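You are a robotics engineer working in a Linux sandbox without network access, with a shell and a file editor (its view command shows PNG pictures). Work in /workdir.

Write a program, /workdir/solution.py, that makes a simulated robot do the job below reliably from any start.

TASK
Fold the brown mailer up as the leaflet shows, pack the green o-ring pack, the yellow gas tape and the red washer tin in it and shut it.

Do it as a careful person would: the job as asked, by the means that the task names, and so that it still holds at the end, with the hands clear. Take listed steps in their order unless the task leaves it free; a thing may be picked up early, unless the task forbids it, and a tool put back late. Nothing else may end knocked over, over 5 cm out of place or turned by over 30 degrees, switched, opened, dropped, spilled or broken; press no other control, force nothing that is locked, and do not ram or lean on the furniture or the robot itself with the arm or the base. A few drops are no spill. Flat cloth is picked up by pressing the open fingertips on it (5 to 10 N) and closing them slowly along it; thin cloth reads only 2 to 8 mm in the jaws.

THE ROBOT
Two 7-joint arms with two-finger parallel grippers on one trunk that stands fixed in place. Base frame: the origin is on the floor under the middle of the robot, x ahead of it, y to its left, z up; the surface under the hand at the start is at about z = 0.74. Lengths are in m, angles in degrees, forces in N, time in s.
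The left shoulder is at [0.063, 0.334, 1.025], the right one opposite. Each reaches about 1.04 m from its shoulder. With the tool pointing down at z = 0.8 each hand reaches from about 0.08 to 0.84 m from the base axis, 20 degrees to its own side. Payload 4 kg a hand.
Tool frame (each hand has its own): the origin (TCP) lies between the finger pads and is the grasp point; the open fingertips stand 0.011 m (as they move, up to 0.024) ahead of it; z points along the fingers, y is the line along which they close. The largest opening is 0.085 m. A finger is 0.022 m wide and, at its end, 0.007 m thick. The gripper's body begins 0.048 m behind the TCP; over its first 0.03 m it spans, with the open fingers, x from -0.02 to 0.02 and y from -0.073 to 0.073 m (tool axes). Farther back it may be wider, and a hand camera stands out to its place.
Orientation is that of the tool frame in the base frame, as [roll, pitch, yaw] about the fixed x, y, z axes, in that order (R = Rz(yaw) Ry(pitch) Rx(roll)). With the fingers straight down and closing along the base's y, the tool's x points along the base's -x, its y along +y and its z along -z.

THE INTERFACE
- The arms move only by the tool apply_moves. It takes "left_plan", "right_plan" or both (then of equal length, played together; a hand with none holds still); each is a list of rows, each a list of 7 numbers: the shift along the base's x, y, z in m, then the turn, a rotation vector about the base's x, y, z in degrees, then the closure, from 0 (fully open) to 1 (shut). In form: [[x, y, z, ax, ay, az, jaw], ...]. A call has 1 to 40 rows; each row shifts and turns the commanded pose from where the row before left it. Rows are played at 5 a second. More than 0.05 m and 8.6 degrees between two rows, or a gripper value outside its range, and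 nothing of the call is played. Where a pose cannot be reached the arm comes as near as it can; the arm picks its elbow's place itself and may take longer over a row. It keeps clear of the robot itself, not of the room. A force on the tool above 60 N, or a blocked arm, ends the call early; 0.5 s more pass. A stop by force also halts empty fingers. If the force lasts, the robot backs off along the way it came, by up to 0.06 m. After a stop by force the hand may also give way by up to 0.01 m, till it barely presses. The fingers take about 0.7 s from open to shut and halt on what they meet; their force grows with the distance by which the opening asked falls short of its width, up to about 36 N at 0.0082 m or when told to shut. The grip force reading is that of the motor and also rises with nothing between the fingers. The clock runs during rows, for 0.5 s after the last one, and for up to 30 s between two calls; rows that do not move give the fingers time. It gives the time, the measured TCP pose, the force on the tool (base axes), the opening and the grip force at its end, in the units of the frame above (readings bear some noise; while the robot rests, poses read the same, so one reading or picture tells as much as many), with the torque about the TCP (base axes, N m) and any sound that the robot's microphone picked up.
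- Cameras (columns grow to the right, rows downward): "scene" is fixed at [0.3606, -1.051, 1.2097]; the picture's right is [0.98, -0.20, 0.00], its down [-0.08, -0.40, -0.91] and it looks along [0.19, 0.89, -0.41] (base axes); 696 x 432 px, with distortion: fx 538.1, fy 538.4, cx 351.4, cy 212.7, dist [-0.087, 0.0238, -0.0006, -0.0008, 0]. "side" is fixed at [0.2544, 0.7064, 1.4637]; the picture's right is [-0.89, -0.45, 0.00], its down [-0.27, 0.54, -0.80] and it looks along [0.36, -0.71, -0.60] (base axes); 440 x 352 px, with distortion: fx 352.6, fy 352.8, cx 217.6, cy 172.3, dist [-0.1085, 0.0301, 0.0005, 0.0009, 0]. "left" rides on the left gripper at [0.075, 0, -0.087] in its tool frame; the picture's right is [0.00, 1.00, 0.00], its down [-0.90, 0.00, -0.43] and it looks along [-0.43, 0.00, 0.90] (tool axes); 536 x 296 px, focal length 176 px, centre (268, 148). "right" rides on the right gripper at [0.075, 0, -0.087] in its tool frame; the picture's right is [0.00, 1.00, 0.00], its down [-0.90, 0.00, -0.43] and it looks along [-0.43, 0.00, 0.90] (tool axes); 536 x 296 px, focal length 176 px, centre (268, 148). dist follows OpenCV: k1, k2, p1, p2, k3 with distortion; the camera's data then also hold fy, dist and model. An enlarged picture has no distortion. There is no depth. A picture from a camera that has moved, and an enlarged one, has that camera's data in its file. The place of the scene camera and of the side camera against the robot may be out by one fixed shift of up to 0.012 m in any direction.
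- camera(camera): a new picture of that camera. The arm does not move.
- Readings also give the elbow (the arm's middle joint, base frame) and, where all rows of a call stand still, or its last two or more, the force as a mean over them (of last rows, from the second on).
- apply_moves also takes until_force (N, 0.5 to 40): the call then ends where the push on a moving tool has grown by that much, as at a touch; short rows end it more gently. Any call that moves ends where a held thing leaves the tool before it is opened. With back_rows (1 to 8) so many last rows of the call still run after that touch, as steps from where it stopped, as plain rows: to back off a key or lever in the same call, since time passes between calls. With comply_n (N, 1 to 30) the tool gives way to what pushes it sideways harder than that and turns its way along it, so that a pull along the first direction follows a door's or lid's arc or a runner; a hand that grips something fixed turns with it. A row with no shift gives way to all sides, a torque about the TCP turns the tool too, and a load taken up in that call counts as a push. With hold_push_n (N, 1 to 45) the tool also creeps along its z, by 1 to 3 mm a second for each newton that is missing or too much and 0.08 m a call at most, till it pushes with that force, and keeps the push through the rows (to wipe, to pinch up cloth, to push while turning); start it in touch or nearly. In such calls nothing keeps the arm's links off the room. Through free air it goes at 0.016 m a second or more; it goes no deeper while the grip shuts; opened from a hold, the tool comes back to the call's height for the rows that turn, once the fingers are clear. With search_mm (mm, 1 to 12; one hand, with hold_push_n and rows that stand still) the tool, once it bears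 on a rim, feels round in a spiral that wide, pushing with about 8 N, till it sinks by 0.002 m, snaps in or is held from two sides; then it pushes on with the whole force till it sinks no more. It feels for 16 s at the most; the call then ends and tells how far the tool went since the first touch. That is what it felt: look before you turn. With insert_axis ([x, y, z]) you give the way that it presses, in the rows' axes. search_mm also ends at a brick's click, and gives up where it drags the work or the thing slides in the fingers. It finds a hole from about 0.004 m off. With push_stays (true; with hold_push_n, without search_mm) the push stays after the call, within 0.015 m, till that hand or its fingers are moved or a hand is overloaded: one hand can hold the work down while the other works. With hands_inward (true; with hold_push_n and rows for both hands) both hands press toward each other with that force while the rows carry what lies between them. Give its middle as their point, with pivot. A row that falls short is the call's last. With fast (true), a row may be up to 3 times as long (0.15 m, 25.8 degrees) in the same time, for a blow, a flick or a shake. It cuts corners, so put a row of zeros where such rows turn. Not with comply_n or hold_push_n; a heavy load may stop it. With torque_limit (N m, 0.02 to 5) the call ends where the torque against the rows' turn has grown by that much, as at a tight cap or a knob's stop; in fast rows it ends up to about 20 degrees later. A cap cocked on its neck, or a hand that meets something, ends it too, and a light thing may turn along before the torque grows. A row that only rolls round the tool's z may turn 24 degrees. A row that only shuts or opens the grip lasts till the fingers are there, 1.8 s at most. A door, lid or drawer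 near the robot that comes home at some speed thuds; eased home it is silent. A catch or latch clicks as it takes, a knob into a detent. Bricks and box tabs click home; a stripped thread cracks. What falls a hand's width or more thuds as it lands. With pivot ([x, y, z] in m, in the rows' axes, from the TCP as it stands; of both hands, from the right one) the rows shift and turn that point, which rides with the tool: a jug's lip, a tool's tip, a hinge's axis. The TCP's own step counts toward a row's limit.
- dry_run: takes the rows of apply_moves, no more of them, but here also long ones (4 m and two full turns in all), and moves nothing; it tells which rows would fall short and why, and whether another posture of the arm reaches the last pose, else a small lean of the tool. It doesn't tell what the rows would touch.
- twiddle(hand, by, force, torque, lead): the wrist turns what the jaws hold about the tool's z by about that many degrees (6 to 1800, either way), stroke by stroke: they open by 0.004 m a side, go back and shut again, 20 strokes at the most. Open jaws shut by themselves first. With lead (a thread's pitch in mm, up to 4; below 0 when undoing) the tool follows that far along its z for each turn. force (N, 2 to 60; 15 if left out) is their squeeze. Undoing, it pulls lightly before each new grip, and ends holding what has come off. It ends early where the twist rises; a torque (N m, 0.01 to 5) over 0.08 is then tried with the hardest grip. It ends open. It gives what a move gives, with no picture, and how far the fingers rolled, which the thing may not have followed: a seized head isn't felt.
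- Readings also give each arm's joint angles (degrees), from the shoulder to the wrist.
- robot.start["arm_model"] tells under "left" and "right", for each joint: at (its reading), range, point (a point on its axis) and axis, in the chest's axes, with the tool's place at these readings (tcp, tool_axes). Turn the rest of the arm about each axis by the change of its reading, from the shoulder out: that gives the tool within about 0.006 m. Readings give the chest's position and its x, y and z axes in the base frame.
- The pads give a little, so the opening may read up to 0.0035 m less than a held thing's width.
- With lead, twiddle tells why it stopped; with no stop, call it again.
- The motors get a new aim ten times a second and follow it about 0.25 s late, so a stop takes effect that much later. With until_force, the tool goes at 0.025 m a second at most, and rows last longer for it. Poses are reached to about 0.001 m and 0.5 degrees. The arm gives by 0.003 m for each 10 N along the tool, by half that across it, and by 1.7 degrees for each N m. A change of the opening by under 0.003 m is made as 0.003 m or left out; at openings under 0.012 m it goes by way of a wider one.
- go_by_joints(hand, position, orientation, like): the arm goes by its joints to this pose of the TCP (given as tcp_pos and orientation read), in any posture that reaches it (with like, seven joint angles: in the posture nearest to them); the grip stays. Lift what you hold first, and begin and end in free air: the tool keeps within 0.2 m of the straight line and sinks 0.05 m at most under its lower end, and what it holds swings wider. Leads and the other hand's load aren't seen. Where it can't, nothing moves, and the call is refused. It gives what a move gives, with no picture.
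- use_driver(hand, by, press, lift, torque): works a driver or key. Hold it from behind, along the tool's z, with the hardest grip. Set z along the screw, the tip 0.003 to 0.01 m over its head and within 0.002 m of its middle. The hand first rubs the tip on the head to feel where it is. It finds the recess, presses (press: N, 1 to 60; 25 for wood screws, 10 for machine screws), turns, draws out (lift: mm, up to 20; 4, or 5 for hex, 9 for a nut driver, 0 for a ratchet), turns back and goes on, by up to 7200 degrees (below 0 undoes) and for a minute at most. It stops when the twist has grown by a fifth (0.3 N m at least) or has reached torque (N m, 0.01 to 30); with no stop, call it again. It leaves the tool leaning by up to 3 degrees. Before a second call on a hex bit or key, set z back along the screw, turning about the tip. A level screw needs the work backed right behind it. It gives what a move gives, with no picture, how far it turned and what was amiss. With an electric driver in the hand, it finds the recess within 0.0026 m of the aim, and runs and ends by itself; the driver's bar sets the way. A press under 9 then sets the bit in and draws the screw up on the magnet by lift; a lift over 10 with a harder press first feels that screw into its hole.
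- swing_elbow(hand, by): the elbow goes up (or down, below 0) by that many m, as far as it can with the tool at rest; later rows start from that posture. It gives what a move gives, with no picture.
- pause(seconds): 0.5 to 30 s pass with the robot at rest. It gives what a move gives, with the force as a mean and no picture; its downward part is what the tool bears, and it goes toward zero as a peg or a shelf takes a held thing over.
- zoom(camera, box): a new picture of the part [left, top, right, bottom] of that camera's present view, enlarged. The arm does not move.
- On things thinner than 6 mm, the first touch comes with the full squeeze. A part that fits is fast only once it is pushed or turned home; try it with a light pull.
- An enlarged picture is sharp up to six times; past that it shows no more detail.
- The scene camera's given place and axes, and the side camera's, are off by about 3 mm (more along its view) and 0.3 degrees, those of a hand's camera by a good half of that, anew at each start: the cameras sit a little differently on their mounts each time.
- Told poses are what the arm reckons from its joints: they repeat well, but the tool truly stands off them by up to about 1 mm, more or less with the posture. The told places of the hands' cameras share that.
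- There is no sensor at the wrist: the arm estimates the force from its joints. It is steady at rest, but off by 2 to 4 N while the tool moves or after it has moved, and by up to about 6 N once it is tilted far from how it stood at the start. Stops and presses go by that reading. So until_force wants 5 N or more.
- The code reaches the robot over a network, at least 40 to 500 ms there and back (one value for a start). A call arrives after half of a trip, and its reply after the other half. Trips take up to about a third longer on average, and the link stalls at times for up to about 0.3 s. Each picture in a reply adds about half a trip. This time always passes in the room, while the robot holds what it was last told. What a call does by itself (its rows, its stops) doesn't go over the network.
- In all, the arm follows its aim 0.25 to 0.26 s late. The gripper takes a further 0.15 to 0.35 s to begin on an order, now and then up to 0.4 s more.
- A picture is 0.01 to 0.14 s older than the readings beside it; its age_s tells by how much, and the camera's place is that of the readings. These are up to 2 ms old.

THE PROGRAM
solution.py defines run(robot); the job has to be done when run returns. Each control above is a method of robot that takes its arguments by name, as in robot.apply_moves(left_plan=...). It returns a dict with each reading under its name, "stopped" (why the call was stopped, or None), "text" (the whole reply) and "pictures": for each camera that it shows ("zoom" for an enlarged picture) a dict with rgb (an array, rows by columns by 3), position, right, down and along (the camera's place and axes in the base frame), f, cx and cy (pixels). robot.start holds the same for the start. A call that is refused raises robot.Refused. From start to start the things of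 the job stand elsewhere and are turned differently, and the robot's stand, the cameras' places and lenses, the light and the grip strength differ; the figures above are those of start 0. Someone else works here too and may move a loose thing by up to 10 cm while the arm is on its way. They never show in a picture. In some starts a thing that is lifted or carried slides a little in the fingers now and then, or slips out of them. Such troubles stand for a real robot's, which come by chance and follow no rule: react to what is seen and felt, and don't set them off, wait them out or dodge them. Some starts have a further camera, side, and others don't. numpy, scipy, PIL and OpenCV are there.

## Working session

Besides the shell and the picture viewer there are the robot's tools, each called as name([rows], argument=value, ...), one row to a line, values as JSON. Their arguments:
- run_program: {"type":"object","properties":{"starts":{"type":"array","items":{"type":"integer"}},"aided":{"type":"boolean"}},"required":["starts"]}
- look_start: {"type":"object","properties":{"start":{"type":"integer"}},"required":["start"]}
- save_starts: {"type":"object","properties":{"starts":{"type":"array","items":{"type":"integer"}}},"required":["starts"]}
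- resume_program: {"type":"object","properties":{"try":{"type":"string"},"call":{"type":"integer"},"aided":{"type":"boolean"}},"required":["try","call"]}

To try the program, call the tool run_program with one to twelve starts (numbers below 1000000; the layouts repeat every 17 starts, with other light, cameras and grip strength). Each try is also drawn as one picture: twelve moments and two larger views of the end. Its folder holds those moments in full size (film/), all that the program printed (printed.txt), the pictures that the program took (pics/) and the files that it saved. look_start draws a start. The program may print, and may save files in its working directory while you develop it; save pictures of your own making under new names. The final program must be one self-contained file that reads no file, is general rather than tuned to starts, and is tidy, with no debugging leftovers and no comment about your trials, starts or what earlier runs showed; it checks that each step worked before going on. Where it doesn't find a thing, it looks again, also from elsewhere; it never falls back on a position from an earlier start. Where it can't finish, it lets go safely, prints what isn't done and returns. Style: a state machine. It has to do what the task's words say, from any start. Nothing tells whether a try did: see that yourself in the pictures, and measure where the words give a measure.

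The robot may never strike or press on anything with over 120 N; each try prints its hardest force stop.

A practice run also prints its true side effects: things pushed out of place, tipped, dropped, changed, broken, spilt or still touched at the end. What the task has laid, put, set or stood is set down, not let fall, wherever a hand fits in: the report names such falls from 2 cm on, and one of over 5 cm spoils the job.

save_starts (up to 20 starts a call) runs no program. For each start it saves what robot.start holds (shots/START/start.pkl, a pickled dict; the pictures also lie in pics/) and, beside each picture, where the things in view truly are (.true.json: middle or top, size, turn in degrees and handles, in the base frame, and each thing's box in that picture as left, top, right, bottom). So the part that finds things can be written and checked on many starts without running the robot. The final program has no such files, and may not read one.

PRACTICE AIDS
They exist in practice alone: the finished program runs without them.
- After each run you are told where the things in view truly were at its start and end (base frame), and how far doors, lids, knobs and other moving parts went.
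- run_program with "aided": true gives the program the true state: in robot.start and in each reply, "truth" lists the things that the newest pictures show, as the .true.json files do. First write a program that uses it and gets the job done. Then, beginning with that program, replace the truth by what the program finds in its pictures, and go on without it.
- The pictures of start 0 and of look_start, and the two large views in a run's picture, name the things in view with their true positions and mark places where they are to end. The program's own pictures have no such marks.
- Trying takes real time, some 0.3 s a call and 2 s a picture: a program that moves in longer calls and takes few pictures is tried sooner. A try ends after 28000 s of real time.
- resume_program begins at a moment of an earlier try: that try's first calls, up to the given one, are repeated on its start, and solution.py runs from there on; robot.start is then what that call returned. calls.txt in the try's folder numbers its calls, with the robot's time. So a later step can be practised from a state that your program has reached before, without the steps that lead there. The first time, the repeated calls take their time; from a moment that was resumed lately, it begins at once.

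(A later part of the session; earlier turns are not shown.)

```bash
cd /workdir; sed -n 460,900p src/e_job.py
```

```text
        if not ends:
            return self.raise_walls
        self.attempt("lift the ears off the table", 4)
        self.square_up()
        self.hold_floor(LEFT, (20, 0), 90, OPEN, 25)
        for end in ends:
            self.expect(f"right {END[end]} ear", 36, 0, 70)
            self.pad_lift(RIGHT, end, 95, 150, 88, 77, 90 * end)
        self.let_go_of_floor(LEFT)
        self.look()
        return self.lift_ears

    def raise_walls(self):
        """Pinches a wall's ear and bends the wall far over, so that it springs back to upright."""
        rig, bends = self.rig, self.mailer.bends
        ends = [end for end in (BACK, FRONT) if bends[f"{END[end]} wall"] < 70]
        if not ends:
            return self.fold_ears
        end, name = ends[0], END[ends[0]]
        wall, ear = bends[f"{name} wall"], bends[f"right {name} ear"]
        if wall < 20 and ear < 22:
            return self.lift_ears
        self.attempt(f"raise the {name} wall", 4)
        self.square_up(0.6 if end == FRONT else 1.5)

        def pinch(angle, gap=0.0, out=0.0):
            tilt = ear if angle == wall else np.interp(angle, (0, 60, 90, 125, 140, 150, 160, 170),
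                                                       (min(ear, 40), 18, 5, -8, -18, -36, -55, -70))
            along, up, _ = ear_axes(angle, tilt)
            rot = np.c_[up, np.cross(-along, up), -along]
            rot = turn(rot[:, 1], -22) @ rot
            point = EAR_ROOT + (28 + out) * along + 34 * up
            return self.tip(RIGHT, point, rot, gap, end=end)

        outside = raised(pinch(wall, 26, 100), 80)
        self.reorient(RIGHT, outside, flipped=True)
        rig.move(RIGHT, [outside, pinch(wall, 26, 45)], rest=0)
        rig.move(RIGHT, [pinch(wall, 26)], step=20)
        rig.grip(RIGHT, 0, rest=5)
        self.note("pinched", RIGHT)
        if not 1.5 < rig.gap(RIGHT) < 4.5:
            self.expect(f"right {name} ear", ear, -50, 70)
            raise Setback(f"the right {name} ear is not between the fingers")
        self.expect(f"{name} wall", 90, 0, 120)
        for side in SIDES:
            self.expect(f"{HAND[side]} {name} ear", -10, -50, 50)
        if end == FRONT:
            self.expect("back wall", 84, 60, 104)
        reached = wall
        for goal in (140, 150, 155, 160, 165):
            rig.move(RIGHT, [pinch(angle) for angle in steps(reached, goal, 5)], rest=2)
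            reached = goal
            if rig.read(RIGHT, "ft_force")[2] > 20:
                break
        self.note(f"over {reached}", RIGHT)
        rig.move(RIGHT, [pinch(angle) for angle in steps(reached, 92, 5)], rest=2)
        rig.grip(RIGHT, 22)
        rig.move(RIGHT, [pinch(92, 22, 60), raised(pinch(92, 22, 130), 120)])
        self.look()
        return self.raise_walls

    def fold_ears(self):
        """Sweeps the ears of one side far inwards, so that they spring back to square."""
        rig = self.rig
        least = {side: 68 if self.tries[f"fold the {HAND[side]} ears in"] < 2 else 55 for side in SIDES}
        todo = [(side, end) for side in SIDES for end in (FRONT, BACK)
                if self.mailer.bends[f"{HAND[side]} {END[end]} ear"] < least[side]]
        if not todo:
            return self.straighten_walls
        side, reach_in = todo[0][0], attitude(0, 50, 270)
        self.attempt(f"fold the {HAND[side]} ears in", 4)
        self.square_up()
        self.hold_floor(-side, (12, -5), 270, OPEN, 25)
        self.reorient(side, self.tip(side, (235, -115, 130), reach_in))
        rig.move(side, [self.tip(side, (235, -60, 130), reach_in)], rest=0)
        for end in [end for s, end in todo if s == side]:
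            name = f"{HAND[side]} {END[end]} ear"
            wall, first = self.mailer.bends[f"{END[end]} wall"], -35

            def behind(angle, off=0):
                along, up, inward = ear_axes(wall, angle)
                off += HALF + np.abs(cos_sin(angle)) @ (11, 4.5)
                point = (EAR_ROOT + 38 * along + 13 * up - off * inward) * (1, end, 1)
                swerve = np.interp(angle, (90, 150), (0, -12)) if end == BACK else 0
                return self.tip(side, point, attitude(swerve, 50, 270))

            self.expect(name, 87, -40, 110)
            self.expect(f"{END[end]} wall", wall - 4, 60, 104)
            rig.move(side, [self.tip(side, (200, 115 * end, 50), reach_in),
                            self.tip(side, (175, 115 * end, 20), reach_in), behind(first, 6)])
            self.note("behind", side)
            rig.move(side, [behind(angle) for angle in steps(first, 170, 10)], step=10)
            self.note("swept", side)
            rig.move(side, [behind(angle) for angle in steps(170, 80, 10)]
                     + [self.tip(side, (135, 20 * end, 25), reach_in),
                        self.tip(side, (190, 20 * end, 35), reach_in)], step=20)
        rig.move(side, [self.tip(side, (250, 0, 150), reach_in)])
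        self.let_go_of_floor(-side)
        self.look()
        return self.fold_ears

    def straighten_walls(self):
        """Pushes the front and the back wall upright again, for the sides to fit between them."""
        rig, what = self.rig, "stand the front and back walls upright"
        least = np.interp(self.tries[what], (0, 1, 2), (87.5, 83, 78))
        ends = [end for end in (FRONT, BACK) if self.mailer.bends[f"{END[end]} wall"] < least]
        if not ends:
            return self.roll_sides
        top = 92 + 3 * self.attempt(what, 4)
        self.square_up(1)
        self.hold_floor(LEFT, (20, -12), 270, OPEN, 20)
        for end in ends:
            rot = attitude(10, 70, 90) if end == BACK else attitude(-20, 45, 270)
            name = f"{END[end]} wall"
            first = min(self.mailer.bends[name] - 5, 70)

            def outside(angle, off=0, u=78):
                c, s = cos_sin(angle)
                return self.tip(RIGHT, (u, end * (59 + 52 * c + (10.4 + off) * s),
                                        HALF + 52 * s - (10 + off) * c), rot)

            away = [self.tip(RIGHT, (230, 120 * end, 150), rot), self.tip(RIGHT, (170, 120 * end, 70), rot)]
            self.expect(name, 90, 60, 104)
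            self.reorient(RIGHT, away[0])
            rig.move(RIGHT, away + [outside(first, 8, 110), outside(first, 8), outside(first)])
            rig.move(RIGHT, [outside(85), outside(top)], step=4, rest=3)
            self.note("nudged", RIGHT)
            rig.move(RIGHT, [outside(85), outside(75)], step=5)
            rig.move(RIGHT, away[::-1])
        self.let_go_of_floor(LEFT)
        self.look()
        return self.straighten_walls

    def roll_sides(self):
        """Raises a side, rolls its inner wall over the ears and presses its tabs into the slots."""
        todo = [side for side in SIDES if f"{HAND[side]} inner" not in self.fixed]
        if not todo:
            return self.pack
        side = todo[0]
        outer, top, inner = (f"{HAND[side]} {part}" for part in ("outer", "top", "inner"))
        self.attempt(f"lock the {HAND[side]} side wall", 4)
        self.square_up()
        self.hold_floor(-side, (60, -13), 0, 0.0, 30)
        while self.mailer.bends[outer] < 7:
            self.attempt(f"lift the {HAND[side]} side off the table", 4)
            self.expect(outer, 15, 0, 40)
            self.expect(inner, 3, 0, 30)
            self.pad_lift(side, BACK, 98, 240, -8, 58, 270)
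            felt = self.mailer.place
            self.look([side])
            self.mailer.place = felt
        rolled = self.mailer.bends[inner] > 45
        self.expect(outer, 51, 0, 96)
        self.mailer.bends.update({top: 33, inner: 77})
        clicks = self.rig.clicks
        self.roll_over(side, rolled)
        self.press_tabs(side, clicks + 2)
        if self.rig.clicks > clicks:
            parts = [outer, top, inner] + [f"{HAND[side]} {end} ear" for end in END.values()]
            self.mailer.bends.update(dict.fromkeys(parts, 90.0))
        self.let_go_of_floor(-side)
        self.look()
        if self.rig.clicks > clicks and self.mailer.bends[outer] > 78:
            self.mailer.bends.update(dict.fromkeys(parts, 90.0))
            self.fixed += parts
        return self.roll_sides

    def roll_over(self, side, rolled):
        """Brings a lifted side upright and its inner wall down, till the fingers are astride."""
        rig, finger = self.rig, np.sign(attitude(0, 0, 270)[0, 1])

        def under(u, w, lean, gap=OPEN):
            return self.tip(side, (u, -8, w), attitude(0, lean, 270), gap, finger)

        def over(u, w, gap):
            return self.tip(side, (u, -8, w), attitude(0, 0, 270), gap, -finger)

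        self.reorient(side, under(255, 75, 35))
        if rolled:
            rig.move(side, [under(255, 75, 35), under(200, 35, 62), under(165, 35, 62)])
            rig.move(side, [under(120, 48, 60), under(101, 50, 55), under(101, 50, 20, 60),
                            under(101, 48, 0, 47)], step=8, swing=5, rest=2)
        else:
            angles = np.arange(16, 105, 8)
            rig.move(side, [under(255, 75, 35), under(255, 11, 64)], rest=0)
            rig.move(side, [under(204, 12, 64)] + [under(98 + 95 * c, HALF + 95 * s, min(60 + angle / 2.5, 70))
                                                   for angle, c, s in zip(angles, *cos_sin(angles))], step=15)
            self.note("raised", side)
            rig.move(side, [under(75, 94, 70, gap) for gap in steps(OPEN, 0, 12)], rest=2)
            rig.move(side, [under(66, 93, 50, 0), under(60, 90, 25, 0), under(58, 84, 0, 0)], step=10)
            self.note("over", side)
            rig.move(side, [over(58, 84, gap) for gap in steps(0, 70, 10)], rest=2)
            rig.move(side, [over(54, 68, 64), over(54, 58, 52), over(56, 48, 47)], step=5, rest=2)
        self.note("level", side)
        rig.move(side, [over(60, 40, 42), under(102, 28, 0, 38)], step=5)
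        self.note("down", side)

    def press_tabs(self, side, clicks):
        """Leans the hand so that its palm bears on the rolled wall, and squeezes that till it clicks."""
        rig = self.rig

        def astride(w, gap, u=94.2):
            return self.tip(side, (u, 10, w), attitude(270, 26, 270), gap)

        rig.move(side, [astride(18, gap, 102 - gap / 2) for gap in (38, 32, 26, 20)] + [astride(18, 15)],
                 step=10, swing=5, rest=3)
        self.note("low", side)
        for w in (4, 1, -1, -3, -5, -7):
            home = rig.clicks >= clicks
            rig.move(side, [astride(w, 15)], step=4, rest=2)
            self.note(f"palm {w}", side)
            rig.grip(side, 0, rest=5)
            self.note("shut", side)
            rig.grip(side, 15, rest=6)
            self.note("eased", side)
            if home:
                break
        rig.grip(side, 28)
        rig.move(side, [astride(30, 28)], step=10, rest=0)
        rig.move(side, [astride(150, 28)])

    # ---- packing

    def find_goods(self, name):
        """Looks for one of the goods on the table and in the mailer, from further places if need be."""
        self.park(*SIDES)
        for shift in LOOKOUT_SHIFTS:
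            self.rig.hover({s: lookout(s, shift) for s in SIDES})
            views = [self.rig.view(side) for side in SIDES]
            for other in GOODS:
                match, place = max((find_good(other, view) for view in views), key=lambda f: f[0])
                if match > 0.65:
                    self.goods[other] = place
                    name = None if other == name else name
            if name is None:
                return
        raise Setback(f"the {name} is not to be seen")

    def is_inside(self, place):
        return np.all(np.abs(self.mailer.place.from_base(place.origin)) < (90, 58, 1))

    def berth(self, name, grip, height=0.0):
        """The pose in which grip sets one of the goods down at its place in the mailer."""
        place = self.mailer.place
        heading = np.degrees(np.arctan2(grip.rot[1, 0], grip.rot[0, 0]))
        spot = place.to_base((*BERTHS[name], grip.pos[2] - TABLE + CARD + height))
        spin = turn(Z, place.yaw - 90 - heading)
        return Pose(spot + spin @ (grip.pos - self.goods[name].origin) * (1, 1, 0), spin @ grip.rot, grip.gap)

    def pack(self):
        """Carries the next of the goods, low over the table, to the mailer and sets it down in it."""
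        rig, todo = self.rig, [name for name in GOODS if name not in self.packed]
        if not todo:
            return self.shut_lid
        name = todo[0]
        self.attempt(f"pack the {name}", 5)
        self.square_up(1)
        self.find_goods(name)
        if self.is_inside(self.goods[name]):
            self.packed.append(name)
            return self.stow
        side = RIGHT if self.mailer.place.from_base(self.goods[name].origin)[0] > 0 else LEFT

        def onward(grip):
            berth = self.berth(name, grip)
            u, v, _ = self.mailer.place.from_base(berth.pos)
            beside = [berth._replace(pos=berth.pos + self.mailer.place.axes @ (side * out - u, -30 - v, height))
                      for out, height in ((280, 28), (190, 28), (175, 100), (side * u, 100))]
            return [raised(grip, 30), *beside, raised(berth, 90), berth]

        grip = self.pick(name, side, [0 if name == PACK else 20], [GOODS[name].length], onward)
        if grip is None:
            self.put_aside(name, room_around(work_zone()))
            return self.pack
        way = onward(grip)
        self.carry(name, side, way[:1], step=10)
        self.carry(name, side, way[1:3], step=25, swing=5)
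        self.carry(name, side, way[3:6], step=25, rest=2)
        match, place = find_good(name, rig.view(side), CARD + 90)
        self.note(f"in hand {match:.2f} {place and self.mailer.place.from_base(place.origin)}", side)
        if match > 0.6 and np.linalg.norm(self.mailer.place.from_base(place.origin)[:2] - BERTHS[name]) > 11:
            raise Setback(f"the {name} has shifted in the fingers")
        self.set_down(name, side, way[6])
        rig.move(side, [raised(rig.aim[side], 110)])
        return self.stow

    def stow(self):
        """Looks into the mailer to see what lies in it, and pushes the tape aside for the tin."""
        rig = self.rig

        def behind(u, v, w):
            return self.tip(RIGHT, (u, v, w), attitude(270, 20, 270))

        self.look()
        peer = self.tip(RIGHT, (0, -8, 150), attitude(0, 0, 270))
        self.reorient(RIGHT, peer)
        rig.move(RIGHT, [raised(peer, 60), peer], rest=2)
        view = rig.view(RIGHT)
        for name in GOODS:
            match, place = find_good(name, view, CARD)
            if match > 0.5 and self.is_inside(place):
                self.goods[name] = place
                self.note(f"in box {name[:3]} {match:.2f} {self.mailer.place.from_base(place.origin)}")
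                if name not in self.packed:
                    self.packed.append(name)
        u, v, _ = self.mailer.place.from_base(self.goods[TAPE].origin)
        if TAPE in self.packed and TIN not in self.packed and 0 < u < 36:
            self.attempt("push the tape aside", 3)
            rig.move(RIGHT, [behind(u - 42, v, 110)])
            rig.move(RIGHT, [behind(u - 42, v, 9)], step=10, until_force=10)
            rig.move(RIGHT, [behind(9, v, 9), behind(0, v, 9), behind(0, v, 110)], step=10)
            return self.stow
        return self.pack

    # ---- the lid

    def on_lid(self, side, opening, point, rot, gap, pad=0):
        """A pose in the frame of the lid that stands open by opening. point is (u, how far off the
        inner face, how far from the hinge) for the inner (pad 1) or outer (-1) finger or between."""
        swing = turn(X, 90 - opening)
        return self.tip(side, LID_HINGE + swing @ (vec(1, -1, 1) * point), swing @ rot, gap,
                        -pad * np.sign(rot[1, 1]))

    def clamp_wing(self, side):
        """Sweeps a wing of the upright lid round with one finger and clamps it flat on the lid."""
        rig = self.rig

        def sweep(angle, gap=OPEN):
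            beyond, off = flap_sweep(angle, np.interp(angle, (90, 150), (40, 36)))
            return self.on_lid(side, 90, (87 + beyond, off, WING_HEIGHT), WING_GRIP, gap, 1)

        first = self.mailer.bends[f"{HAND[side]} wing"] - 35
        outside = self.on_lid(side, 90, (230, -35, WING_HEIGHT + 40), WING_GRIP, OPEN, 1)
        self.reorient(side, outside)
        rig.move(side, [outside, self.on_lid(side, 90, (170, -35, WING_HEIGHT), WING_GRIP, OPEN, 1), sweep(first)])
        rig.move(side, [sweep(angle) for angle in steps(first, 150, 10)])
        self.note("swept", side)
        rig.move(side, [sweep(150, gap) for gap in (75, 65, 55, 47, 41)]
                 + [self.on_lid(side, 90, (55, HALF, WING_HEIGHT), WING_GRIP, gap) for gap in (30, 20, 10, 0)],
                 rest=4)
        self.note("clamped", side)
        if not 5 < rig.gap(side) < 12:
            raise Setback(f"the {HAND[side]} wing is not clamped to the lid")

    def release_wing(self, side, opening):
        """Lets a clamped wing rise against the opening finger, and draws the hand out."""
        angles = (160, 150, 135, 120, 105, 90)
        path = [((87 + 24 * c, 24 * s + HALF, WING_HEIGHT), 24 * s + 4.5) for c, s in zip(*cos_sin(angles))]
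        path += [((110, 25, WING_HEIGHT), 30), ((190, 25, WING_HEIGHT + 20), 30)]
        self.rig.move(side, [self.on_lid(side, opening, point, WING_GRIP, gap, 1) for point, gap in path], step=10)
        self.note("released", side)

    def crease_tuck(self):
        """With the right hand, which holds the lid from above, folds the tuck flat and lets it rise."""
        rig, rot = self.rig, attitude(0, 0, 0)

        def sweep(angle, gap=OPEN):
            beyond, off = flap_sweep(angle, 42)
            return self.on_lid(RIGHT, 90, (25, off, 114 + beyond), rot, gap, 1)

        rig.grip(RIGHT, 30)
        rig.move(RIGHT, [self.on_lid(RIGHT, 90, (25, 0, 190), rot, 30),
                         self.on_lid(RIGHT, 90, (25, -25, 190), rot, OPEN, 1)], rest=2)
        rig.move(RIGHT, [sweep(angle) for angle in range(-20, 151, 10)])
        rig.move(RIGHT, [sweep(150, gap) for gap in (70, 55, 40, 30)]
                 + [self.on_lid(RIGHT, 90, (25, -2, 76), rot, 18, -1)], rest=3)
        self.note("tuck flat", RIGHT)
        rig.move(RIGHT, [sweep(150, gap) for gap in (30, 45, 60)] + [sweep(angle, 60) for angle in range(140, 69, -10)]
                 + [self.on_lid(RIGHT, 90, (85, 30, 200), rot, 60, 1)])

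    def shut_lid(self):
        """Creases wings and tuck, and lowers the lid with all three held in till they are inside."""
        rig = self.rig
        self.attempt("shut the lid", 1)
        opening = 180 - self.mailer.bends["back wall"] - self.mailer.bends["lid"]
        pinch = self.on_lid(RIGHT, opening, (25, 0, 108), attitude(0, 0, 0), 0.0)
        self.reorient(RIGHT, raised(pinch, 100)._replace(gap=60))
        rig.move(RIGHT, [raised(pinch, 100)._replace(gap=60), pinch._replace(gap=60)])
        rig.grip(RIGHT, 0, rest=5)
        if not 1.5 < rig.gap(RIGHT) < 4.5:
            raise Setback("the lid is not between the fingers")
        rig.move(RIGHT, [self.on_lid(RIGHT, 90, (25, 0, 108), attitude(0, 0, 0), 0.0)], step=5)
        self.note("held", RIGHT)
        self.clamp_wing(LEFT)
        self.crease_tuck()
        self.mailer.bends.update({"left wing": 175.0})
        self.fixed.append("left wing")
        self.expect("tuck", 90, 50, 120)
        self.expect("lid", 1, -10, 10)
        self.look([RIGHT])
        self.clamp_wing(RIGHT)

        rig.move_both({s: [raised(self.on_lid(s, opening, (55, HALF, WING_HEIGHT), WING_GRIP, 0.0), -4)
                           for opening in steps(90, 38, 4)] for s in SIDES}, step=20, swing=5)
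        self.note("lowered", *SIDES)
        self.release_wing(RIGHT, 38)

        def astride(opening, gap, along=55, off=-HALF):
            rot = turn(X, -52) @ attitude(0, 0, 180)
            return self.on_lid(RIGHT, opening, (15, off, along), rot, gap, -1)

        def flat(opening, off=-HALF):
            return self.on_lid(RIGHT, opening, (15, off, 55), turn(X, opening - 90) @ attitude(0, 0, 180), OPEN, -1)

        above = raised(astride(38, OPEN, 76), 80)
        rig.move(RIGHT, [above._replace(pos=above.pos + self.mailer.place.axes @ (140, 0, 20))])
        rig.move(RIGHT, [above, astride(38, OPEN, 76), astride(38, 70, 76), astride(38, OPEN)])
        rig.move(RIGHT, [astride(38, gap) for gap in (75, 65, 58, 52)], rest=3)
        self.note("tucked", RIGHT)
        self.release_wing(LEFT, 38)
        rig.move(RIGHT, [astride(opening, 52) for opening in (34, 30, 26, 22)], step=5)
        self.note("22", RIGHT)
        rig.move(RIGHT, [astride(22, gap) for gap in (60, 72, OPEN)], rest=2)
        self.note("eased", RIGHT)
        rig.move(RIGHT, [flat(opening) for opening in (18, 14, 10, 5, 0)], step=8)
        rig.move(RIGHT, [flat(0, 6)], step=3, rest=2)
        self.note("pressed", RIGHT)
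        rig.move(RIGHT, [flat(0, -110)], step=20)
        self.mailer.bends.update({"left wing": 90.0, "right wing": 90.0, "tuck": 90.0})
        self.fixed += ["right wing", "tuck"]
        self.expect("lid", 90, 0, 94)
        self.look()
        if self.mailer.bends["lid"] + self.mailer.bends["back wall"] < 170:
            raise GiveUp("the lid does not stay shut")
        return None


def run(robot):
    job = Job(robot)
    state = job.survey
    try:
        while state:
            state = job.step(state)
        print("The mailer is folded, packed and shut.")
    except GiveUp as reason:
        print(f"Stopped: {reason}. Not done: {', '.join(job.undone())}.")
        try:
            job.let_go()
        except Setback as setback:
            print(f"The hands could not be parked: {setback}")
```

```bash
cd /workdir; cat src/c_vision.py; cat dev/b.py dev/s.py dev/ed.py
```

```text
# ----------------------------------------------------------------------------------- seeing

DIRECTIONS = 16
CHANCE = 0.4
MOUNT_SPREAD = vec(1.5, 1.5, 2.0, 0.17, 0.17, 0.17)


def blur(image, sigma):
    return cv2.GaussianBlur(image, (0, 0), sigma)


def disc(diameter):
    return cv2.getStructuringElement(cv2.MORPH_ELLIPSE, (int(diameter) | 1,) * 2)


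class View:
    """A picture of a hand's camera. mount is that camera's error of place and aim as far as
    it is known; blockers are balls (x, y, z, radius) that stand for the hands in view."""

    def __init__(self, side, picture, mount, blockers):
        self.side, self.mount, self.blockers = side, mount, blockers
        self.logs = np.log(np.asarray(picture["rgb"], np.float32) + 12)
        self.height, self.width = self.logs.shape[:2]
        self.eye = 1000 * np.array(picture["position"], float)
        self.axes = nearest_rotation(np.c_[picture["right"], picture["down"], picture["along"]])
        self.focal, self.centre = picture["f"], vec(picture["cx"], picture["cy"]) - 0.5
        self.edges = self.scale = None

    def project(self, points):
        seen = ((points - self.eye) @ self.axes - self.mount[:3]) @ turn(self.mount[3:], 1)
        return self.centre + self.focal * seen[..., :2] / np.maximum(seen[..., 2:], 1)

    def clear(self, points):
        """Which of the points are in the picture and not behind a hand."""
        pixels = self.project(points)
        inside = np.all((pixels > 4) & (pixels < (self.width - 5, self.height - 5)), 1)
        sight, balls = points - self.eye, self.blockers[:, :3] - self.eye
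        share = np.clip(sight @ balls.T / np.sum(sight ** 2, 1)[:, None], 0, 1)
        apart = np.linalg.norm(share[..., None] * sight[:, None] - balls, axis=2)
        return inside & np.all(apart > self.blockers[:, 3], 1)

    def find_edges(self, target):
        """How strong an edge or a line each pixel shows, for each direction."""
        self.scale = self.focal / ((target - self.eye) @ self.axes[:, 2])
        across = max(0.9, 1.2 * self.scale)
        ys, xs = np.mgrid[-12:13, -12:13]
        red, green, blue = cv2.split(self.logs)
        channels = ((red + green + blue) / 3 / 0.05, ((red + green) / 2 - blue) / 0.05)
        self.edges = np.zeros((DIRECTIONS, self.height, self.width), np.float32)
        for k, (c, s) in enumerate(zip(*cos_sin(np.arange(DIRECTIONS) * 180 / DIRECTIONS))):
            n, t = (ys * c - xs * s) / across, (xs * c + ys * s) / (3.3 * across)
            bell = np.exp(-(n ** 2 + t ** 2) / 2)
            line = (n ** 2 - np.sum(n ** 2 * bell) / bell.sum()) * bell
            for kernel in (n * bell, line):
                kernel = (2 * kernel / np.abs(kernel).sum()).astype(np.float32)
                self.edges[k] += sum(cv2.filter2D(channel, -1, kernel) ** 2 for channel in channels)

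    def edge_votes(self, pixels, directions, smooth=False):
        """From 0 to 1, how well edges of these directions show at these pixels."""
        layer = np.round(np.arctan2(directions[..., 1], directions[..., 0]) / np.pi * DIRECTIONS)
        xs = np.clip(pixels[..., 0], 0, self.width - 1)
        ys = np.clip(pixels[..., 1], 0, self.height - 1) + layer % DIRECTIONS * self.height
        strength = cv2.remap(self.edges.reshape(-1, self.width), np.atleast_2d(xs).astype(np.float32),
                             np.atleast_2d(ys).astype(np.float32), cv2.INTER_LINEAR)
        return strength / (1 + strength)

    def from_above(self, grid, height):
        """The picture's log colours on a level grid (xs, ys), and where it shows that grid."""
        points = np.dstack([*np.meshgrid(*grid, indexing="ij"),
                            np.full((len(grid[0]), len(grid[1])), TABLE + height)])
        pixels = self.project(points).astype(np.float32)
        shown = np.all((pixels > 0) & (pixels < (self.width - 1, self.height - 1)), 2)
        return cv2.remap(self.logs, pixels, None, cv2.INTER_LINEAR), shown


def visible_marks(mailer, view, names=None):
    """Panels and blank points of the marks that view shows, their pixels and directions."""
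    panels, points, along = mailer.marks_seen_from(view.eye)
    base = mailer.locate(panels, points)
    pixels = view.project(base)
    directions = view.project(mailer.locate(panels, points + along)) - pixels
    keep = view.clear(base) & (np.linalg.norm(directions, axis=1) > 0.3 * view.scale)
    if names is not None:
        keep &= np.isin(panels, [NAMES.index(name) for name in names])
    return panels[keep], points[keep], pixels[keep], unit(directions[keep])


def support(mailer, views, names=None):
    """The votes of all visible marks (of the named panels) for this state of the mailer."""
    votes = [np.zeros(0)]
    for view in views:
        _, _, pixels, directions = visible_marks(mailer, view, names)
        if len(pixels):
            votes.append(view.edge_votes(pixels, directions)[0])
    return np.concatenate(votes)


def search_place(mailer, views, reach, swing, names=None):
    """The mailer where its edges show best, up to reach and swing from where it was."""
    spacing = max(2.0, reach / 20)
    shifts = np.arange(-reach, reach + 0.1, spacing)
    shifts = np.stack(np.meshgrid(shifts, shifts, 0.0), -1).reshape(-1, 1, 3)
    best = []
    for dyaw in np.arange(-swing, swing + 0.1, spacing / 2):
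        turned, score = mailer.changed((0, 0, dyaw)), np.zeros(len(shifts))
        for view in views:
            panels, points, _, directions = visible_marks(turned, view, names)
            if len(panels):
                pixels = view.project(turned.locate(panels, points) + shifts)
                score += np.sum(view.edge_votes(pixels, directions) - CHANCE, 1)
        best.append((score.max(), *shifts[score.argmax(), 0, :2], dyaw))
    return mailer.changed(max(best)[1:])


def hanging_on(name):
    """This panel and all that it carries."""
    names = [name]
    for other, panel in PANELS.items():
        if panel.parent in names:
            names.append(other)
    return names


def search_bend(mailer, views, name, low, high):
    """The mailer with this crease bent as it shows best."""
    angles = np.arange(low, high + 0.1, 2.0)
    scores = [np.sum(support(mailer.changed(bends={name: angle}), views, hanging_on(name)) - CHANCE)
              for angle in angles]
    return mailer.changed(bends={name: angles[np.argmax(scores)]})


def nearest_edges(mailer, view, reach):
    """For the visible marks: how far (mm) the picture's edge lies beside each, and how surely."""
    panels, points, pixels, directions = visible_marks(mailer, view)
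    normals = directions @ np.array([[0, 1.0], [-1, 0]])
    if not len(panels):
        return panels, points, normals, np.zeros(0), np.zeros(0)
    offsets, spacing = np.linspace(-reach, reach, 25, retstep=True)
    votes = view.edge_votes(pixels[:, None] + normals[:, None] * offsets[:, None] * view.scale,
                            directions[:, None])
    left, middle, right = votes[:, :-2], votes[:, 1:-1], votes[:, 2:]
    worth = middle * (middle > left) * (middle >= right) * np.exp(-(offsets[1:-1] / reach) ** 2)
    pick = np.arange(len(votes)), worth.argmax(1)
    between = (right - left)[pick] / np.maximum(2 * (2 * middle - left - right)[pick], 1e-9)
    found = offsets[1:-1][pick[1]] + spacing * np.clip(between, -0.5, 0.5)
    return panels, points, normals, found, worth[pick] ** 2


def refine(mailer, views, names=(), mounts=()):
    """Fits the place, the named bends and the given mounts (in place) to the edges in view."""
    def beside(state, view, panels, points, normals):
        return np.sum(view.project(state.locate(panels, points)) * normals, 1) / view.scale

    names, free = list(names), 3 + len(names)
    for reach in (5.0, 4.0, 3.0, 2.5, 2.5):
        rows, misses, weights = [], [], []
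        nudged = [mailer.changed(0.1 * axis) for axis in np.eye(3)]
        nudged += [mailer.changed(bends={name: mailer.bends[name] + 0.1}) for name in names]
        for view in views:
            *marks, found, sure = nearest_edges(mailer, view, reach)
            now = beside(mailer, view, *marks)
            columns = [beside(state, view, *marks) - now for state in nudged]
            for mount in mounts:
                for k in range(6):
                    mount[k] += 0.1
                    columns.append(beside(mailer, view, *marks) - now)
                    mount[k] -= 0.1
            rows.append(10 * np.array(columns).T)
            misses.append(found)
            weights.append(sure)
        rows, misses, weights = np.vstack(rows), np.concatenate(misses), np.concatenate(weights)
        stiffness = np.concatenate([np.full(free, 0.02), *[(2 / MOUNT_SPREAD) ** 2 for _ in mounts]])
        pull = stiffness * np.concatenate([np.zeros(free), *mounts])
        change = np.zeros(len(stiffness))
        for _ in range(4):
            weighted = rows.T * weights / (1 + ((misses - rows @ change) / (0.3 * reach)) ** 2)
            change = np.linalg.solve(weighted @ rows + np.diag(stiffness), weighted @ misses - pull)
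        mailer = mailer.changed(change[:3], {n: mailer.bends[n] + d for n, d in zip(names, change[3:])})
        for mount, part in zip(mounts, change[free:].reshape(-1, 6)):
            mount += part
    return mailer


def track(mailer, views, unsure, fixed):
    """The mailer as views show it, and how well. unsure has the ranges of newly bent creases;
    the fixed ones cannot move any more."""
    loose = {name for crease in unsure for name in hanging_on(crease)}
    steady = [name for name in NAMES if name not in loose]
    free = [name for name in NAMES if name in unsure or (mailer.bends[name] and name not in fixed)]
    fits = []
    for reach, swing in ((20, 5), (110, 24)):
        fit = search_place(mailer, views, reach, swing, steady)
        fit = refine(search_place(fit, views, 8, 2, steady), views)
        for name in free:
            if name in unsure:
                fit = search_bend(fit, views, name, *unsure[name])
        fit = refine(fit, views, free)
        fits.append((fit, support(fit, views).mean()))
        if fits[-1][1] > 0.6:
            break
    return max(fits, key=lambda f: f[1])


def tints(logs, shown):
    """Redness, yellowness and lightness against the table's wood."""
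    red, green, blue = cv2.split(logs)
    values = np.dstack([red - green, green - blue, green])
    lit = shown & (green > np.log(70)) & (red > green) & (green > blue + 0.1)
    return cv2.split(values - np.median(values[lit if lit.any() else ...].reshape(-1, 3), 0))


def brownish(redness, yellowness, lightness):
    """Wood or card."""
    return (np.abs(redness) < 0.22) & (np.abs(redness + yellowness + 0.05) < 0.35) & (lightness > -1.0)


TABLE_GRID = np.arange(100, 1100, 4.0), np.arange(-760, 760, 4.0)


def footprint(place, grid):
    """The flat blank at place as a mask on a level grid."""
    mask = np.zeros((len(grid[0]), len(grid[1])), np.uint8)
    for panel in PANELS.values():
        cells = (place.to_base(panel.outline)[:, :2] - (grid[0][0], grid[1][0])) / np.diff(grid[0][:2])
        cv2.fillConvexPoly(mask, np.int32(16 * cells[:, ::-1]), 1, shift=4)
    return mask


def distinctness(mailer, views):
    """How many more of its edges show for this place of the mailer than for places beside it."""
    beside = [support(mailer.changed((dx, dy, 0)), views) for dx in (-8, 8) for dy in (-8, 8)]
    return np.sum(support(mailer, views) - CHANCE) - np.sum(np.concatenate(beside) - CHANCE) / 4


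def find_blank(views):
    """The flat blank, by its card being greyer than the wood and then by its edges."""
    greyer = 0
    for view in views:
        logs, shown = view.from_above(TABLE_GRID, CARD)
        redness, yellowness, lightness = tints(logs, shown)
        brown = (shown & brownish(redness, yellowness, lightness)).astype(np.float32)
        colour = yellowness + redness / 2
        around = blur(colour * brown, 15) / (blur(brown, 15) + 1e-3)
        greyer += np.where(brown > 0, np.clip(around - colour, -0.06, 0.06),
                           -0.03 * (shown & (lightness > -1.3))).astype(np.float32)
    cells = (4.0 * np.arange(-84, 85),) * 2
    within_reach = np.hypot(*np.meshgrid(*TABLE_GRID, indexing="ij")) < 850
    guesses = []
    for yaw in range(-180, 180, 3):
        inside = footprint(Place(0, 0, yaw), cells).astype(np.float32)
        score = cv2.filter2D(greyer, -1, inside - blur(inside, 4), borderType=cv2.BORDER_CONSTANT)
        i, j = np.unravel_index(np.argmax(score * within_reach), score.shape)
        guesses.append((score[i, j], TABLE_GRID[0][i], TABLE_GRID[1][j], yaw))
    places = []
    for _, *numbers in sorted(guesses, reverse=True):
        place = Place(*numbers)
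        if len(places) < 4 and all(np.any(np.abs(place.offset_to(p)) > (40, 40, 10)) for p in places):
            places.append(place)
    for view in views:
        view.find_edges(places[0].origin)
    fits = [refine(search_place(Mailer(place), views, 10, 3), views) for place in places]
    return max(fits, key=lambda mailer: distinctness(mailer, views))


def table_map(views):
    """Masks on TABLE_GRID: where there is bare wood or card, and where something else was seen."""
    bare, seen = False, False
    for view in views:
        logs, shown = view.from_above(TABLE_GRID, 0)
        redness, yellowness, lightness = tints(logs, shown)
        bare = bare | (shown & brownish(redness, yellowness, lightness))
        seen = seen | (shown & (lightness > -1.0))
    bare = cv2.morphologyEx(bare.astype(np.uint8), cv2.MORPH_CLOSE, disc(7)) > 0
    return bare, seen & ~bare


Good = namedtuple("Good", "length width height tint")
GOODS = {
    "green o-ring pack": Good(70, 44, 16, lambda red, yellow: (yellow / 2 - red) * (red < -0.15)),
    "yellow gas tape": Good(52, 52, 17, lambda red, yellow: (yellow - 0.15) * (np.abs(red) < 0.25)),
    "red washer tin": Good(48, 48, 16, lambda red, yellow: (red - yellow / 2) * (yellow < 0.15)),
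}
PACK, TAPE, TIN = GOODS


def rim(name):
    """The outline of one of the goods from above, in its own frame."""
    good = GOODS[name]
    if good.length > good.width:
        return np.array([(1, 1, 0), (-1, 1, 0), (-1, -1, 0), (1, -1, 0)]) * vec(*good[:3]) / 2
    return np.c_[(*cos_sin(np.arange(0, 360, 15)), np.zeros(24))] * good.width / 2


GOODS_GRID = np.arange(200, 1000, 2.0), np.arange(-720, 720, 2.0)


def blobs(tint):
    """Outlines of the patches of a tint on GOODS_GRID; fainter ones too, as glare pales it."""
    for least in (0.35, 0.2, 0.11):
        mask = cv2.morphologyEx((tint > least).astype(np.uint8), cv2.MORPH_CLOSE, disc(5))
        for contour in cv2.findContours(mask, cv2.RETR_LIST, cv2.CHAIN_APPROX_SIMPLE)[0]:
            if cv2.contourArea(contour) < 600:
                cv2.drawContours(mask, [contour], 0, 1, -1)
        mask = cv2.morphologyEx(mask, cv2.MORPH_OPEN, disc(9))
        for contour in cv2.findContours(mask, cv2.RETR_EXTERNAL, cv2.CHAIN_APPROX_SIMPLE)[0]:
            left, top, width, height = cv2.boundingRect(contour)
            if np.sum(tint[top:top + height, left:left + width] > 0.35) > 20:
                yield cv2.convexHull(np.float32(contour[:, 0, ::-1] * 2 + [axis[0] for axis in GOODS_GRID]))


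def find_good(name, view, floor=0.0):
    """How well (0 to 1) and where view shows one of the goods lying at the height floor."""
    good, middle = GOODS[name], floor + GOODS[name].height / 2
    logs, shown = view.from_above(GOODS_GRID, middle)
    redness, yellowness, lightness = tints(logs, shown)
    best = 0.0, None
    for blob in blobs(good.tint(redness, yellowness) * (shown & (lightness > -1.9))):
        moments = cv2.moments(blob)
        if not 0.4 < moments["m00"] / (good.length * good.width) < 2.2:
            continue
        for yaw in range(0, 180, 2) if good.length > good.width else (0,):
            place = Place(moments["m10"] / moments["m00"], moments["m01"] / moments["m00"], yaw)
            solid = np.vstack([place.to_base(rim(name) + h * Z) for h in (floor, floor + good.height)])
            sight = solid - view.eye
            shadow = view.eye + sight * (TABLE + middle - view.eye[2]) / sight[:, 2:]
            shadow = cv2.convexHull(np.float32(shadow[:, :2]))
            shared = cv2.intersectConvexConvex(blob, shadow)[0]
            match = shared / (moments["m00"] + cv2.contourArea(shadow) - shared)
            if good.length == good.width:
                # The rim may be dark or of another colour, but the far edge is the top's.
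                away = unit((place.origin - view.eye)[:2])
                place = place.moved(*(np.max(blob @ away) + 0.5 - np.max(shadow @ away)) * away, 0)
            if match > best[0]:
                best = match, place
    return best
"""b.py [--resume run call] [--until a,b] [extra.py]: builds a dev solution.py"""
import sys,glob,base64,py_compile
a=sys.argv[1:]; s=''.join(open(f).read() for f in sorted(glob.glob('/workdir/src/[a-e]_*.py')))
if '--final' not in a:
  s+=open('/workdir/dev/debug.py').read()
  while a:
    x=a.pop(0)
    if x=='--resume':
        d=sorted(glob.glob('/workdir/runs/'+a.pop(0)+'*'))[0]; s+='RESUME=%r\n'%base64.b64encode(open(d+'/c%03d.pkl'%int(a.pop(0)),'rb').read())
    elif x=='--until': s+='UNTIL=%r\n'%(tuple(a.pop(0).split(',')),)
    else: s+=open('/workdir/dev/'+x).read()
else: s=''.join(l for l in s.splitlines(True) if not l.lstrip().startswith('self.note('))
open('/workdir/solution.py','w').write(s); py_compile.compile('/workdir/solution.py',doraise=True)
"""s.py RUN: one line per start: states with repeats, setbacks, end"""
import sys,glob,re,itertools
for d in sorted(glob.glob('/workdir/runs/'+sys.argv[1]+'_*'),key=lambda d:int(d.split('start')[1])):
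    try: L=open(d+'/log.txt').read().split('\n')
    except OSError: L=open(d+'/printed.txt').read().split('\n')
    st=[m.group(1) for l in L if (m:=re.match(r'#\d+ (\w+) ->',l))]
    print(d.split('_')[-1],' '.join(k[:5]+(str(n) if (n:=len(list(g)))>1 else '') for k,g in itertools.groupby(s for s in st if s!='survey')))
    last=''; seen=[]
    for l in L:
        if l.startswith('#'): last=l.split()[0]
        if l.startswith(('Setback','Stopped','The ')):
            seen.append(l)
            if seen.count(l)<3: print('   ',last,l[:150])
        if l.startswith('Traceback'): print('   ',last,l[-130:])
        if 'END' in l: print('   ',l[:170])
def sub(f,a,b,n=1):
    f='/workdir/src/'+f if '/' not in f else f
    s=open(f).read(); assert s.count(a)==n,(a,s.count(a)); open(f,'w').write(s.replace(a,b))
def between(f,a,b,new):
    f='/workdir/src/'+f; s=open(f).read(); assert s.count(a)==1,(a,s.count(a)); i=s.index(a); j=s.index(b,i) if b else len(s)
    open(f,'w').write(s[:i]+new+s[j:])
```

```bash
cd /workdir; cat dev/debug.py; python3 dev/s.py 051; ls runs | tail -20; cat dev/reach2.py; cat dev/lib.py
```

```text
# ======== dev hooks
import pickle, time, base64, traceback
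from PIL import Image
np.set_printoptions(precision=1,suppress=True,linewidth=200)
_log=open('log.txt','w')
def print(*a): _log.write(' '.join(' '.join(str(x) for x in a).split())+'\n'); _log.flush()
class D: n=0; fresh={}; things={}; k=0; t0=time.time(); views=[]
TN={'outer':'outer wall','top':'wall top','inner':'inner wall','wing':'lid wing'}
def tname(n):
    p=n.split(); return 'tuck flap' if n=='tuck' else (p[0]+' '+TN[p[1]] if p[-1] in TN else n)
def short(n): return ''.join(w[0] for w in n.split()) if ' ' in n else n
_call=Rig.call
def call(self,name,**k):
    D.n+=1
    try: r=_call(self,name,**k)
    except Setback: D.n-=1; raise
    if 'truth' in r: D.fresh={t['name'].replace('brown mailer ',''):t for t in r['truth']}; D.things.update(D.fresh); D.seen={**(D.seen if name in('zoom','camera') else {}),**D.fresh}
    x=[l[:170] for l in r['text'].split('\n') if l.startswith(('stopped','heard')) and 'by as much as was asked' not in l or 'out of reach' in l]
    if x: print(f'#{D.n} {name}',x)
    return r
Rig.call=call
_view=Rig.view
def view(self,side,around=None):
    v=_view(self,side,around); D.k+=1
    pickle.dump(dict(side=side,rgb=np.uint8(np.exp(v.logs)-11.5),position=v.eye/1000,right=v.axes[:,0],down=v.axes[:,1],along=v.axes[:,2],f=v.focal,cx=v.centre[0]+.5,cy=v.centre[1]+.5,blockers=v.blockers,mount=v.mount.copy(),truth=dict(D.fresh),things=dict(D.things),n=D.n),open(f'v{D.n:03d}.pkl','wb'))
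    return v
Rig.view=view
def true_place(T=None):
    T=T or D.fresh; m=T.get('brown mailer')
    if not m: return None
    P=Place(m['centre'][0]*1000,m['centre'][1]*1000,m['yaw']); a=[(0,0)]; b=[(P.x,P.y)]
    for n,f in (('front wall',(0,-59)),('back wall',(0,59)),('right outer wall',(98,0)),('left outer wall',(-98,0))):
        if n in T: a.append(f); b.append(np.array(T[n]['pivot'][:2])*1000)
    for sd,h in HAND.items():
        if h+' inner wall' in T and abs(T.get(h+' outer wall',{'now':9})['now'])<0.5 and abs(T.get(h+' wall top',{'now':0})['now'])<1: a.append((174*sd,0)); b.append(np.array(T[h+' inner wall']['pivot'][:2])*1000)
    a=np.array(a,float)@[1,1j]; b=np.array(b)@[1,1j]
    z=np.sum(np.conj(a-a.mean())*(b-b.mean()))+100**2*np.exp(1j*np.radians(m['yaw'])); z/=abs(z); c=b.mean()-z*a.mean()
    return Place(c.real,c.imag,np.degrees(np.angle(z)))
def report(job,tag,hands=()):
    o=f'#{D.n} {tag}'+(f' t={job.rig.reading["t"]:.0f}' if '->' in tag else '')
    for s in hands: o+=f' {HAND[s][0].upper()} lag={job.rig.lag(s)@HOME.axes} F={(job.rig.read(s,"ft_force")@HOME.axes).round().astype(int)} g={job.rig.gap(s):.1f}'
    tp=true_place()
    if job.mailer:
        looked='look' in tag or '->' in tag
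        if looked: o+=f' at={HOME.offset_to(job.mailer.place).round()}'
        if tp and (looked or np.abs(tp.offset_to(job.mailer.place)).max()>2): o+=f' err={tp.offset_to(job.mailer.place)}'
        for n in NAMES[1:]:
            t=D.seen.get(tname(n)) if 'look' in tag else D.fresh.get(tname(n)); e=job.mailer.bends[n]
            if 'look' in tag:
                if t and (abs(t['now']-e)>3 or n in job.unsure): o+=f' {short(n)}={e:.0f}/{t["now"]:.0f}'+'!'*int(abs(t['now']-e)>4)
                elif n in job.unsure: o+=f' {short(n)}={e:.0f}/?'
            elif t and abs(t['now']-D.last.get(n,0))>1.5: o+=f' {short(n)}={t["now"]:.0f}'
            if t: D.last[n]=t['now']
    if tp and any(k in tag for k in('set down','pushed','in box','in hand','END')): o+=' true:'+' '.join(n[:3]+str(tp.from_base(np.array(D.fresh[n]['centre'])*1000).round()) for n in GOODS if n in D.fresh)
    print(o)
D.last={}; D.seen={}
def goods_err(job):
    return ' '.join(f'{n[:3]}@{p.x:.0f},{p.y:.0f}'+(' e=%s'%(Place(*np.array(D.things[n]['centre'][:2])*1000,D.things[n]['yaw']).offset_to(p)[:2]) if n in D.things else '') for n,p in job.goods.items())
def checkpoint(job,state):
    keep={k:v for k,v in vars(job).items() if k not in('rig','load')}
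    def flat(x):
        if isinstance(x,Place): return ('Place',x.x,x.y,x.yaw)
        if isinstance(x,Mailer): return ('Mailer',flat(x.place),x.bends)
        if isinstance(x,Pose): return ('Pose',*x)
        if isinstance(x,Counter): return x
        if isinstance(x,dict): return {k:flat(v) for k,v in x.items()}
        if callable(x): return ('Method',x.__name__)
        return x
    pickle.dump(dict(job=flat(keep),state=state.__name__,aim=flat(job.rig.aim),mounts=job.rig.mounts,model=D.model,n=D.n),open(f'c{D.n:03d}.pkl','wb'))
def restore(robot,c):
    def back(x):
        if isinstance(x,Counter): return x
        if isinstance(x,dict): return {k:back(v) for k,v in x.items()}
        if isinstance(x,tuple) and x and isinstance(x[0],str):
            if x[0]=='Place': return Place(*x[1:])
            if x[0]=='Mailer': return Mailer(back(x[1]),x[2])
            if x[0]=='Pose': return Pose(*x[1:])
            if x[0]=='Method': return getattr(job,x[1])
        return x
    robot.start['arm_model']=c['model']; D.n=c['n']
    if 'left_tcp_pos' not in robot.start: robot.start.update(robot.pause(seconds=0.5)); D.n+=1
    job=Job(robot); vars(job).update(back(c['job'])); job.rig.aim=back(c['aim']); job.rig.mounts=c['mounts']
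    job.tries=Counter(job.tries); job.load=None
    return job,getattr(job,c['state'])
def snap(job,name,half=250,cam='scene'):
    if not hasattr(D,cam): setattr(D,cam,job.rig.call('camera',camera=cam)['pictures'][cam])
    c=getattr(D,cam); d=job.mailer.place.to_base((0,0,70))/1000-c['position']; z=d@c['along']; H,W=c['rgb'].shape[:2]
    x,y=c['cx']+c['f']*(d@c['right'])/z,c['cy']+c['f']*(d@c['down'])/z; w=half/1000*c['f']/z
    Image.fromarray(job.rig.call('zoom',camera=cam,box=[int(t) for t in(max(0,x-w),max(0,y-w*H/W),min(W,x+w),min(H,y+w*H/W))])['pictures']['zoom']['rgb']).save(name+'.png')
def note(self,tag,*sides): report(self,'  '+tag,sides)
Job.note=note
RESUME=None; UNTIL=()
def run(robot):
    try:
        if RESUME: job,state=restore(robot,pickle.loads(base64.b64decode(RESUME)))
        else: job=Job(robot); state=job.survey
        D.model=robot.start['arm_model']; D.job=job
        while state and state.__name__ not in UNTIL:
            name=state.__name__
            state=job.step(state) if hasattr(job,'step') else state()
            report(job,name+' -> '+(state.__name__ if state else 'END'))
            if name=='survey': print('   ',goods_err(job))
            if state: checkpoint(job,state)
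    except Exception: print(traceback.format_exc()[-900:])
start2 make_4 calib lift_2 raise3 fold_4 strai2 roll_3 pack recov7 pack recov7 pack recov2
    #354 Setback in pack: a pose was out of reach
    #355 Setback in recover: a pose was out of reach
    #356 Setback in recover: a pose was out of reach
    #413 Setback in pack: a pose was out of reach
    #474 ^^^^ File "solution.py", line 883, in attempt raise GiveUp(f"could not {what}") <run_path>.GiveUp: could not get over the setbacks
start4 make_3 calib lift_2 raise3 fold_3 strai2 roll_3 pack stow pack stow2 pack stow pack shut_ recov
    #464 Setback in shut_lid: a pose was out of reach
    #474 ^^^^^^^^^^^^^ File "solution.py", line 883, in attempt raise GiveUp(f"could not {what}") <run_path>.GiveUp: could not shut the lid
start8 make_4 calib lift_2 raise3 fold_4 strai2 roll_3 pack stow pack stow2 pack stow pack shut_
    #682 shut_lid -> END t=1679 at=[20. -5. -1.] err=[-1.1 3.4 -0.1] true:gre[ 3. -29. 11.] yel[42. 29. 11.] red[-27. 26. 11.]
start9 make_3 calib lift_2 raise recov raise3 fold_3 strai2 roll_3 pack stow pack stow2 pack stow pack shut_ recov
    #72 Setback in raise_walls: go_by_joints was refused: it found no way there; nothing moved
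    #424 Setback in shut_lid: a pose was out of reach
    #434 ^^^^^^^^^^^^^ File "solution.py", line 883, in attempt raise GiveUp(f"could not {what}") <run_path>.GiveUp: could not shut the lid
start10 make_5 calib lift_2 raise3 fold_3 strai2 roll_3 pack5
    #480 File "solution.py", line 883, in attempt raise GiveUp(f"could not {what}") <run_path>.GiveUp: could not pack the green o-ring pack
start11 make_10 calib lift_2 raise3 fold_5 strai2 roll_ recov roll_ recov roll_ recov roll_ recov
    #381 Setback in roll_sides: stopped in row 1 (right hand): the force on the tool passed its limit at 67 N (the readings are from after the stop); the comma
    #415 Setback in roll_sides: stopped in row 1 (right hand): the force on the tool passed its limit at 90 N (the readings are from after the stop); the comma
    #461 Setback in roll_sides: stopped in row 1 (right hand): the force on the tool passed its limit at 68 N (the readings are from after the stop); the comma
    #492 Setback in roll_sides: stopped in row 2 (right hand): the force on the tool passed its limit at 67 N (the readings are from after the stop); the comma
    #515 ^ File "solution.py", line 883, in attempt raise GiveUp(f"could not {what}") <run_path>.GiveUp: could not lock the right side wall
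044_start1
044_start11
044_start4
045_start1
046_start1
047_start1
048_start1
049_start1
050_start0
050_start2
050_start3
050_start5
050_start6
050_start7
051_start10
051_start11
051_start2
051_start4
051_start8
051_start9
"""margin of the wrist against the elbow's folding limit, per source line"""
src=open('/workdir/dev/reach.py').read().split("if __name__")[0]; exec(src)
a=Dry().arms[RIGHT]; q=a.zero.copy(); q[3]=a.high[3]+2; tcp,rot,P,_=a.forward(q); W=(P[5]-tcp)@rot; DMIN=np.linalg.norm(P[5]-P[1]); print(W,DMIN,a.low,a.high)
def mb(s,paths,**o):
    for k,rows in s.interpolate(paths,30,15).items():
        d=min(np.linalg.norm(p.pos+W[2]*p.rot[:,2]-s.arms[k].points[1]) for p in rows)-DMIN
        f=[x for x in traceback.extract_stack() if x.filename=='<string>' and x.name not in('move','move_both','grip','hover')][-1]
        key=(f.name[:8],f.lineno-OFF,HAND[k][0])
        if d<15: s.bad[key]=min(s.bad.get(key,99),round(d))
        s.aim[k]=rows[-1]
Dry.move_both=mb; Job.reorient=lambda j,side,pose,flipped=False: j.rig.move(side,[pose._replace(pos=PARK[side].pos)])
for name in sys.argv[1:]:
    for d in [(0,0,0),(-10,0,0),(0,0,-6),(0,0,6),(0,-25,0),(0,25,0),(10,0,-6)]:
        print(name,d,run_one(name,HOME.moved(*d)),flush=True)
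import sys,glob,json,pickle,time,os
from PIL import Image
exec(''.join(open(f).read() for f in sorted(glob.glob('/workdir/src/[a-e]_*.py'))))
np.set_printoptions(precision=2,suppress=True,linewidth=200)
NOB=np.array([[0,0,-1e4,1.]])
def overlay(m,v,k=2):
    im=np.clip(np.exp(v.logs)-12,0,255); im=(255*(im/255)**0.8).astype('u1'); im=cv2.resize(im,None,fx=k,fy=k,interpolation=cv2.INTER_CUBIC)
    _,_,px,d=visible_marks(m,v)
    if len(px):
      vt=v.edge_votes(px,d)[0]
      for p,e,t in zip(px,d,vt):
        a=((p-e*1.2+.5)*k-.5)*16; b=((p+e*1.2+.5)*k-.5)*16
        cv2.line(im,tuple(map(int,a)),tuple(map(int,b)),(0,255,255) if t>0.5 else (255,0,255),1,cv2.LINE_AA,4)
    return im
def sheet(ims,nc,path='/tmp/v.png'):
    ims=list(ims)+[ims[0]*0]*(-len(ims)%nc)
    Image.fromarray(np.vstack([np.hstack(ims[i:i+nc]) for i in range(0,len(ims),nc)])).save(path)
_d=open('/workdir/dev/debug.py').read()
class D: fresh={}
exec(_d[_d.index('TN={'):_d.index('_call=Rig')]+_d[_d.index('def true_place'):_d.index('def report')])
def rundir(r): return sorted(glob.glob('/workdir/runs/'+r+'*'))[0]
def load(r,n,mounts=None):
    p=pickle.load(open(f'{rundir(r)}/v{n:03d}.pkl','rb')); v=View(p['side'],p,p['mount'] if mounts is None else mounts[p['side']],p['blockers']); v.truth=p['truth']; v.things=p['things']; v.n=n; return v
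def ids(r): return sorted(int(os.path.basename(f)[1:-4]) for f in glob.glob(rundir(r)+'/v*.pkl'))
```

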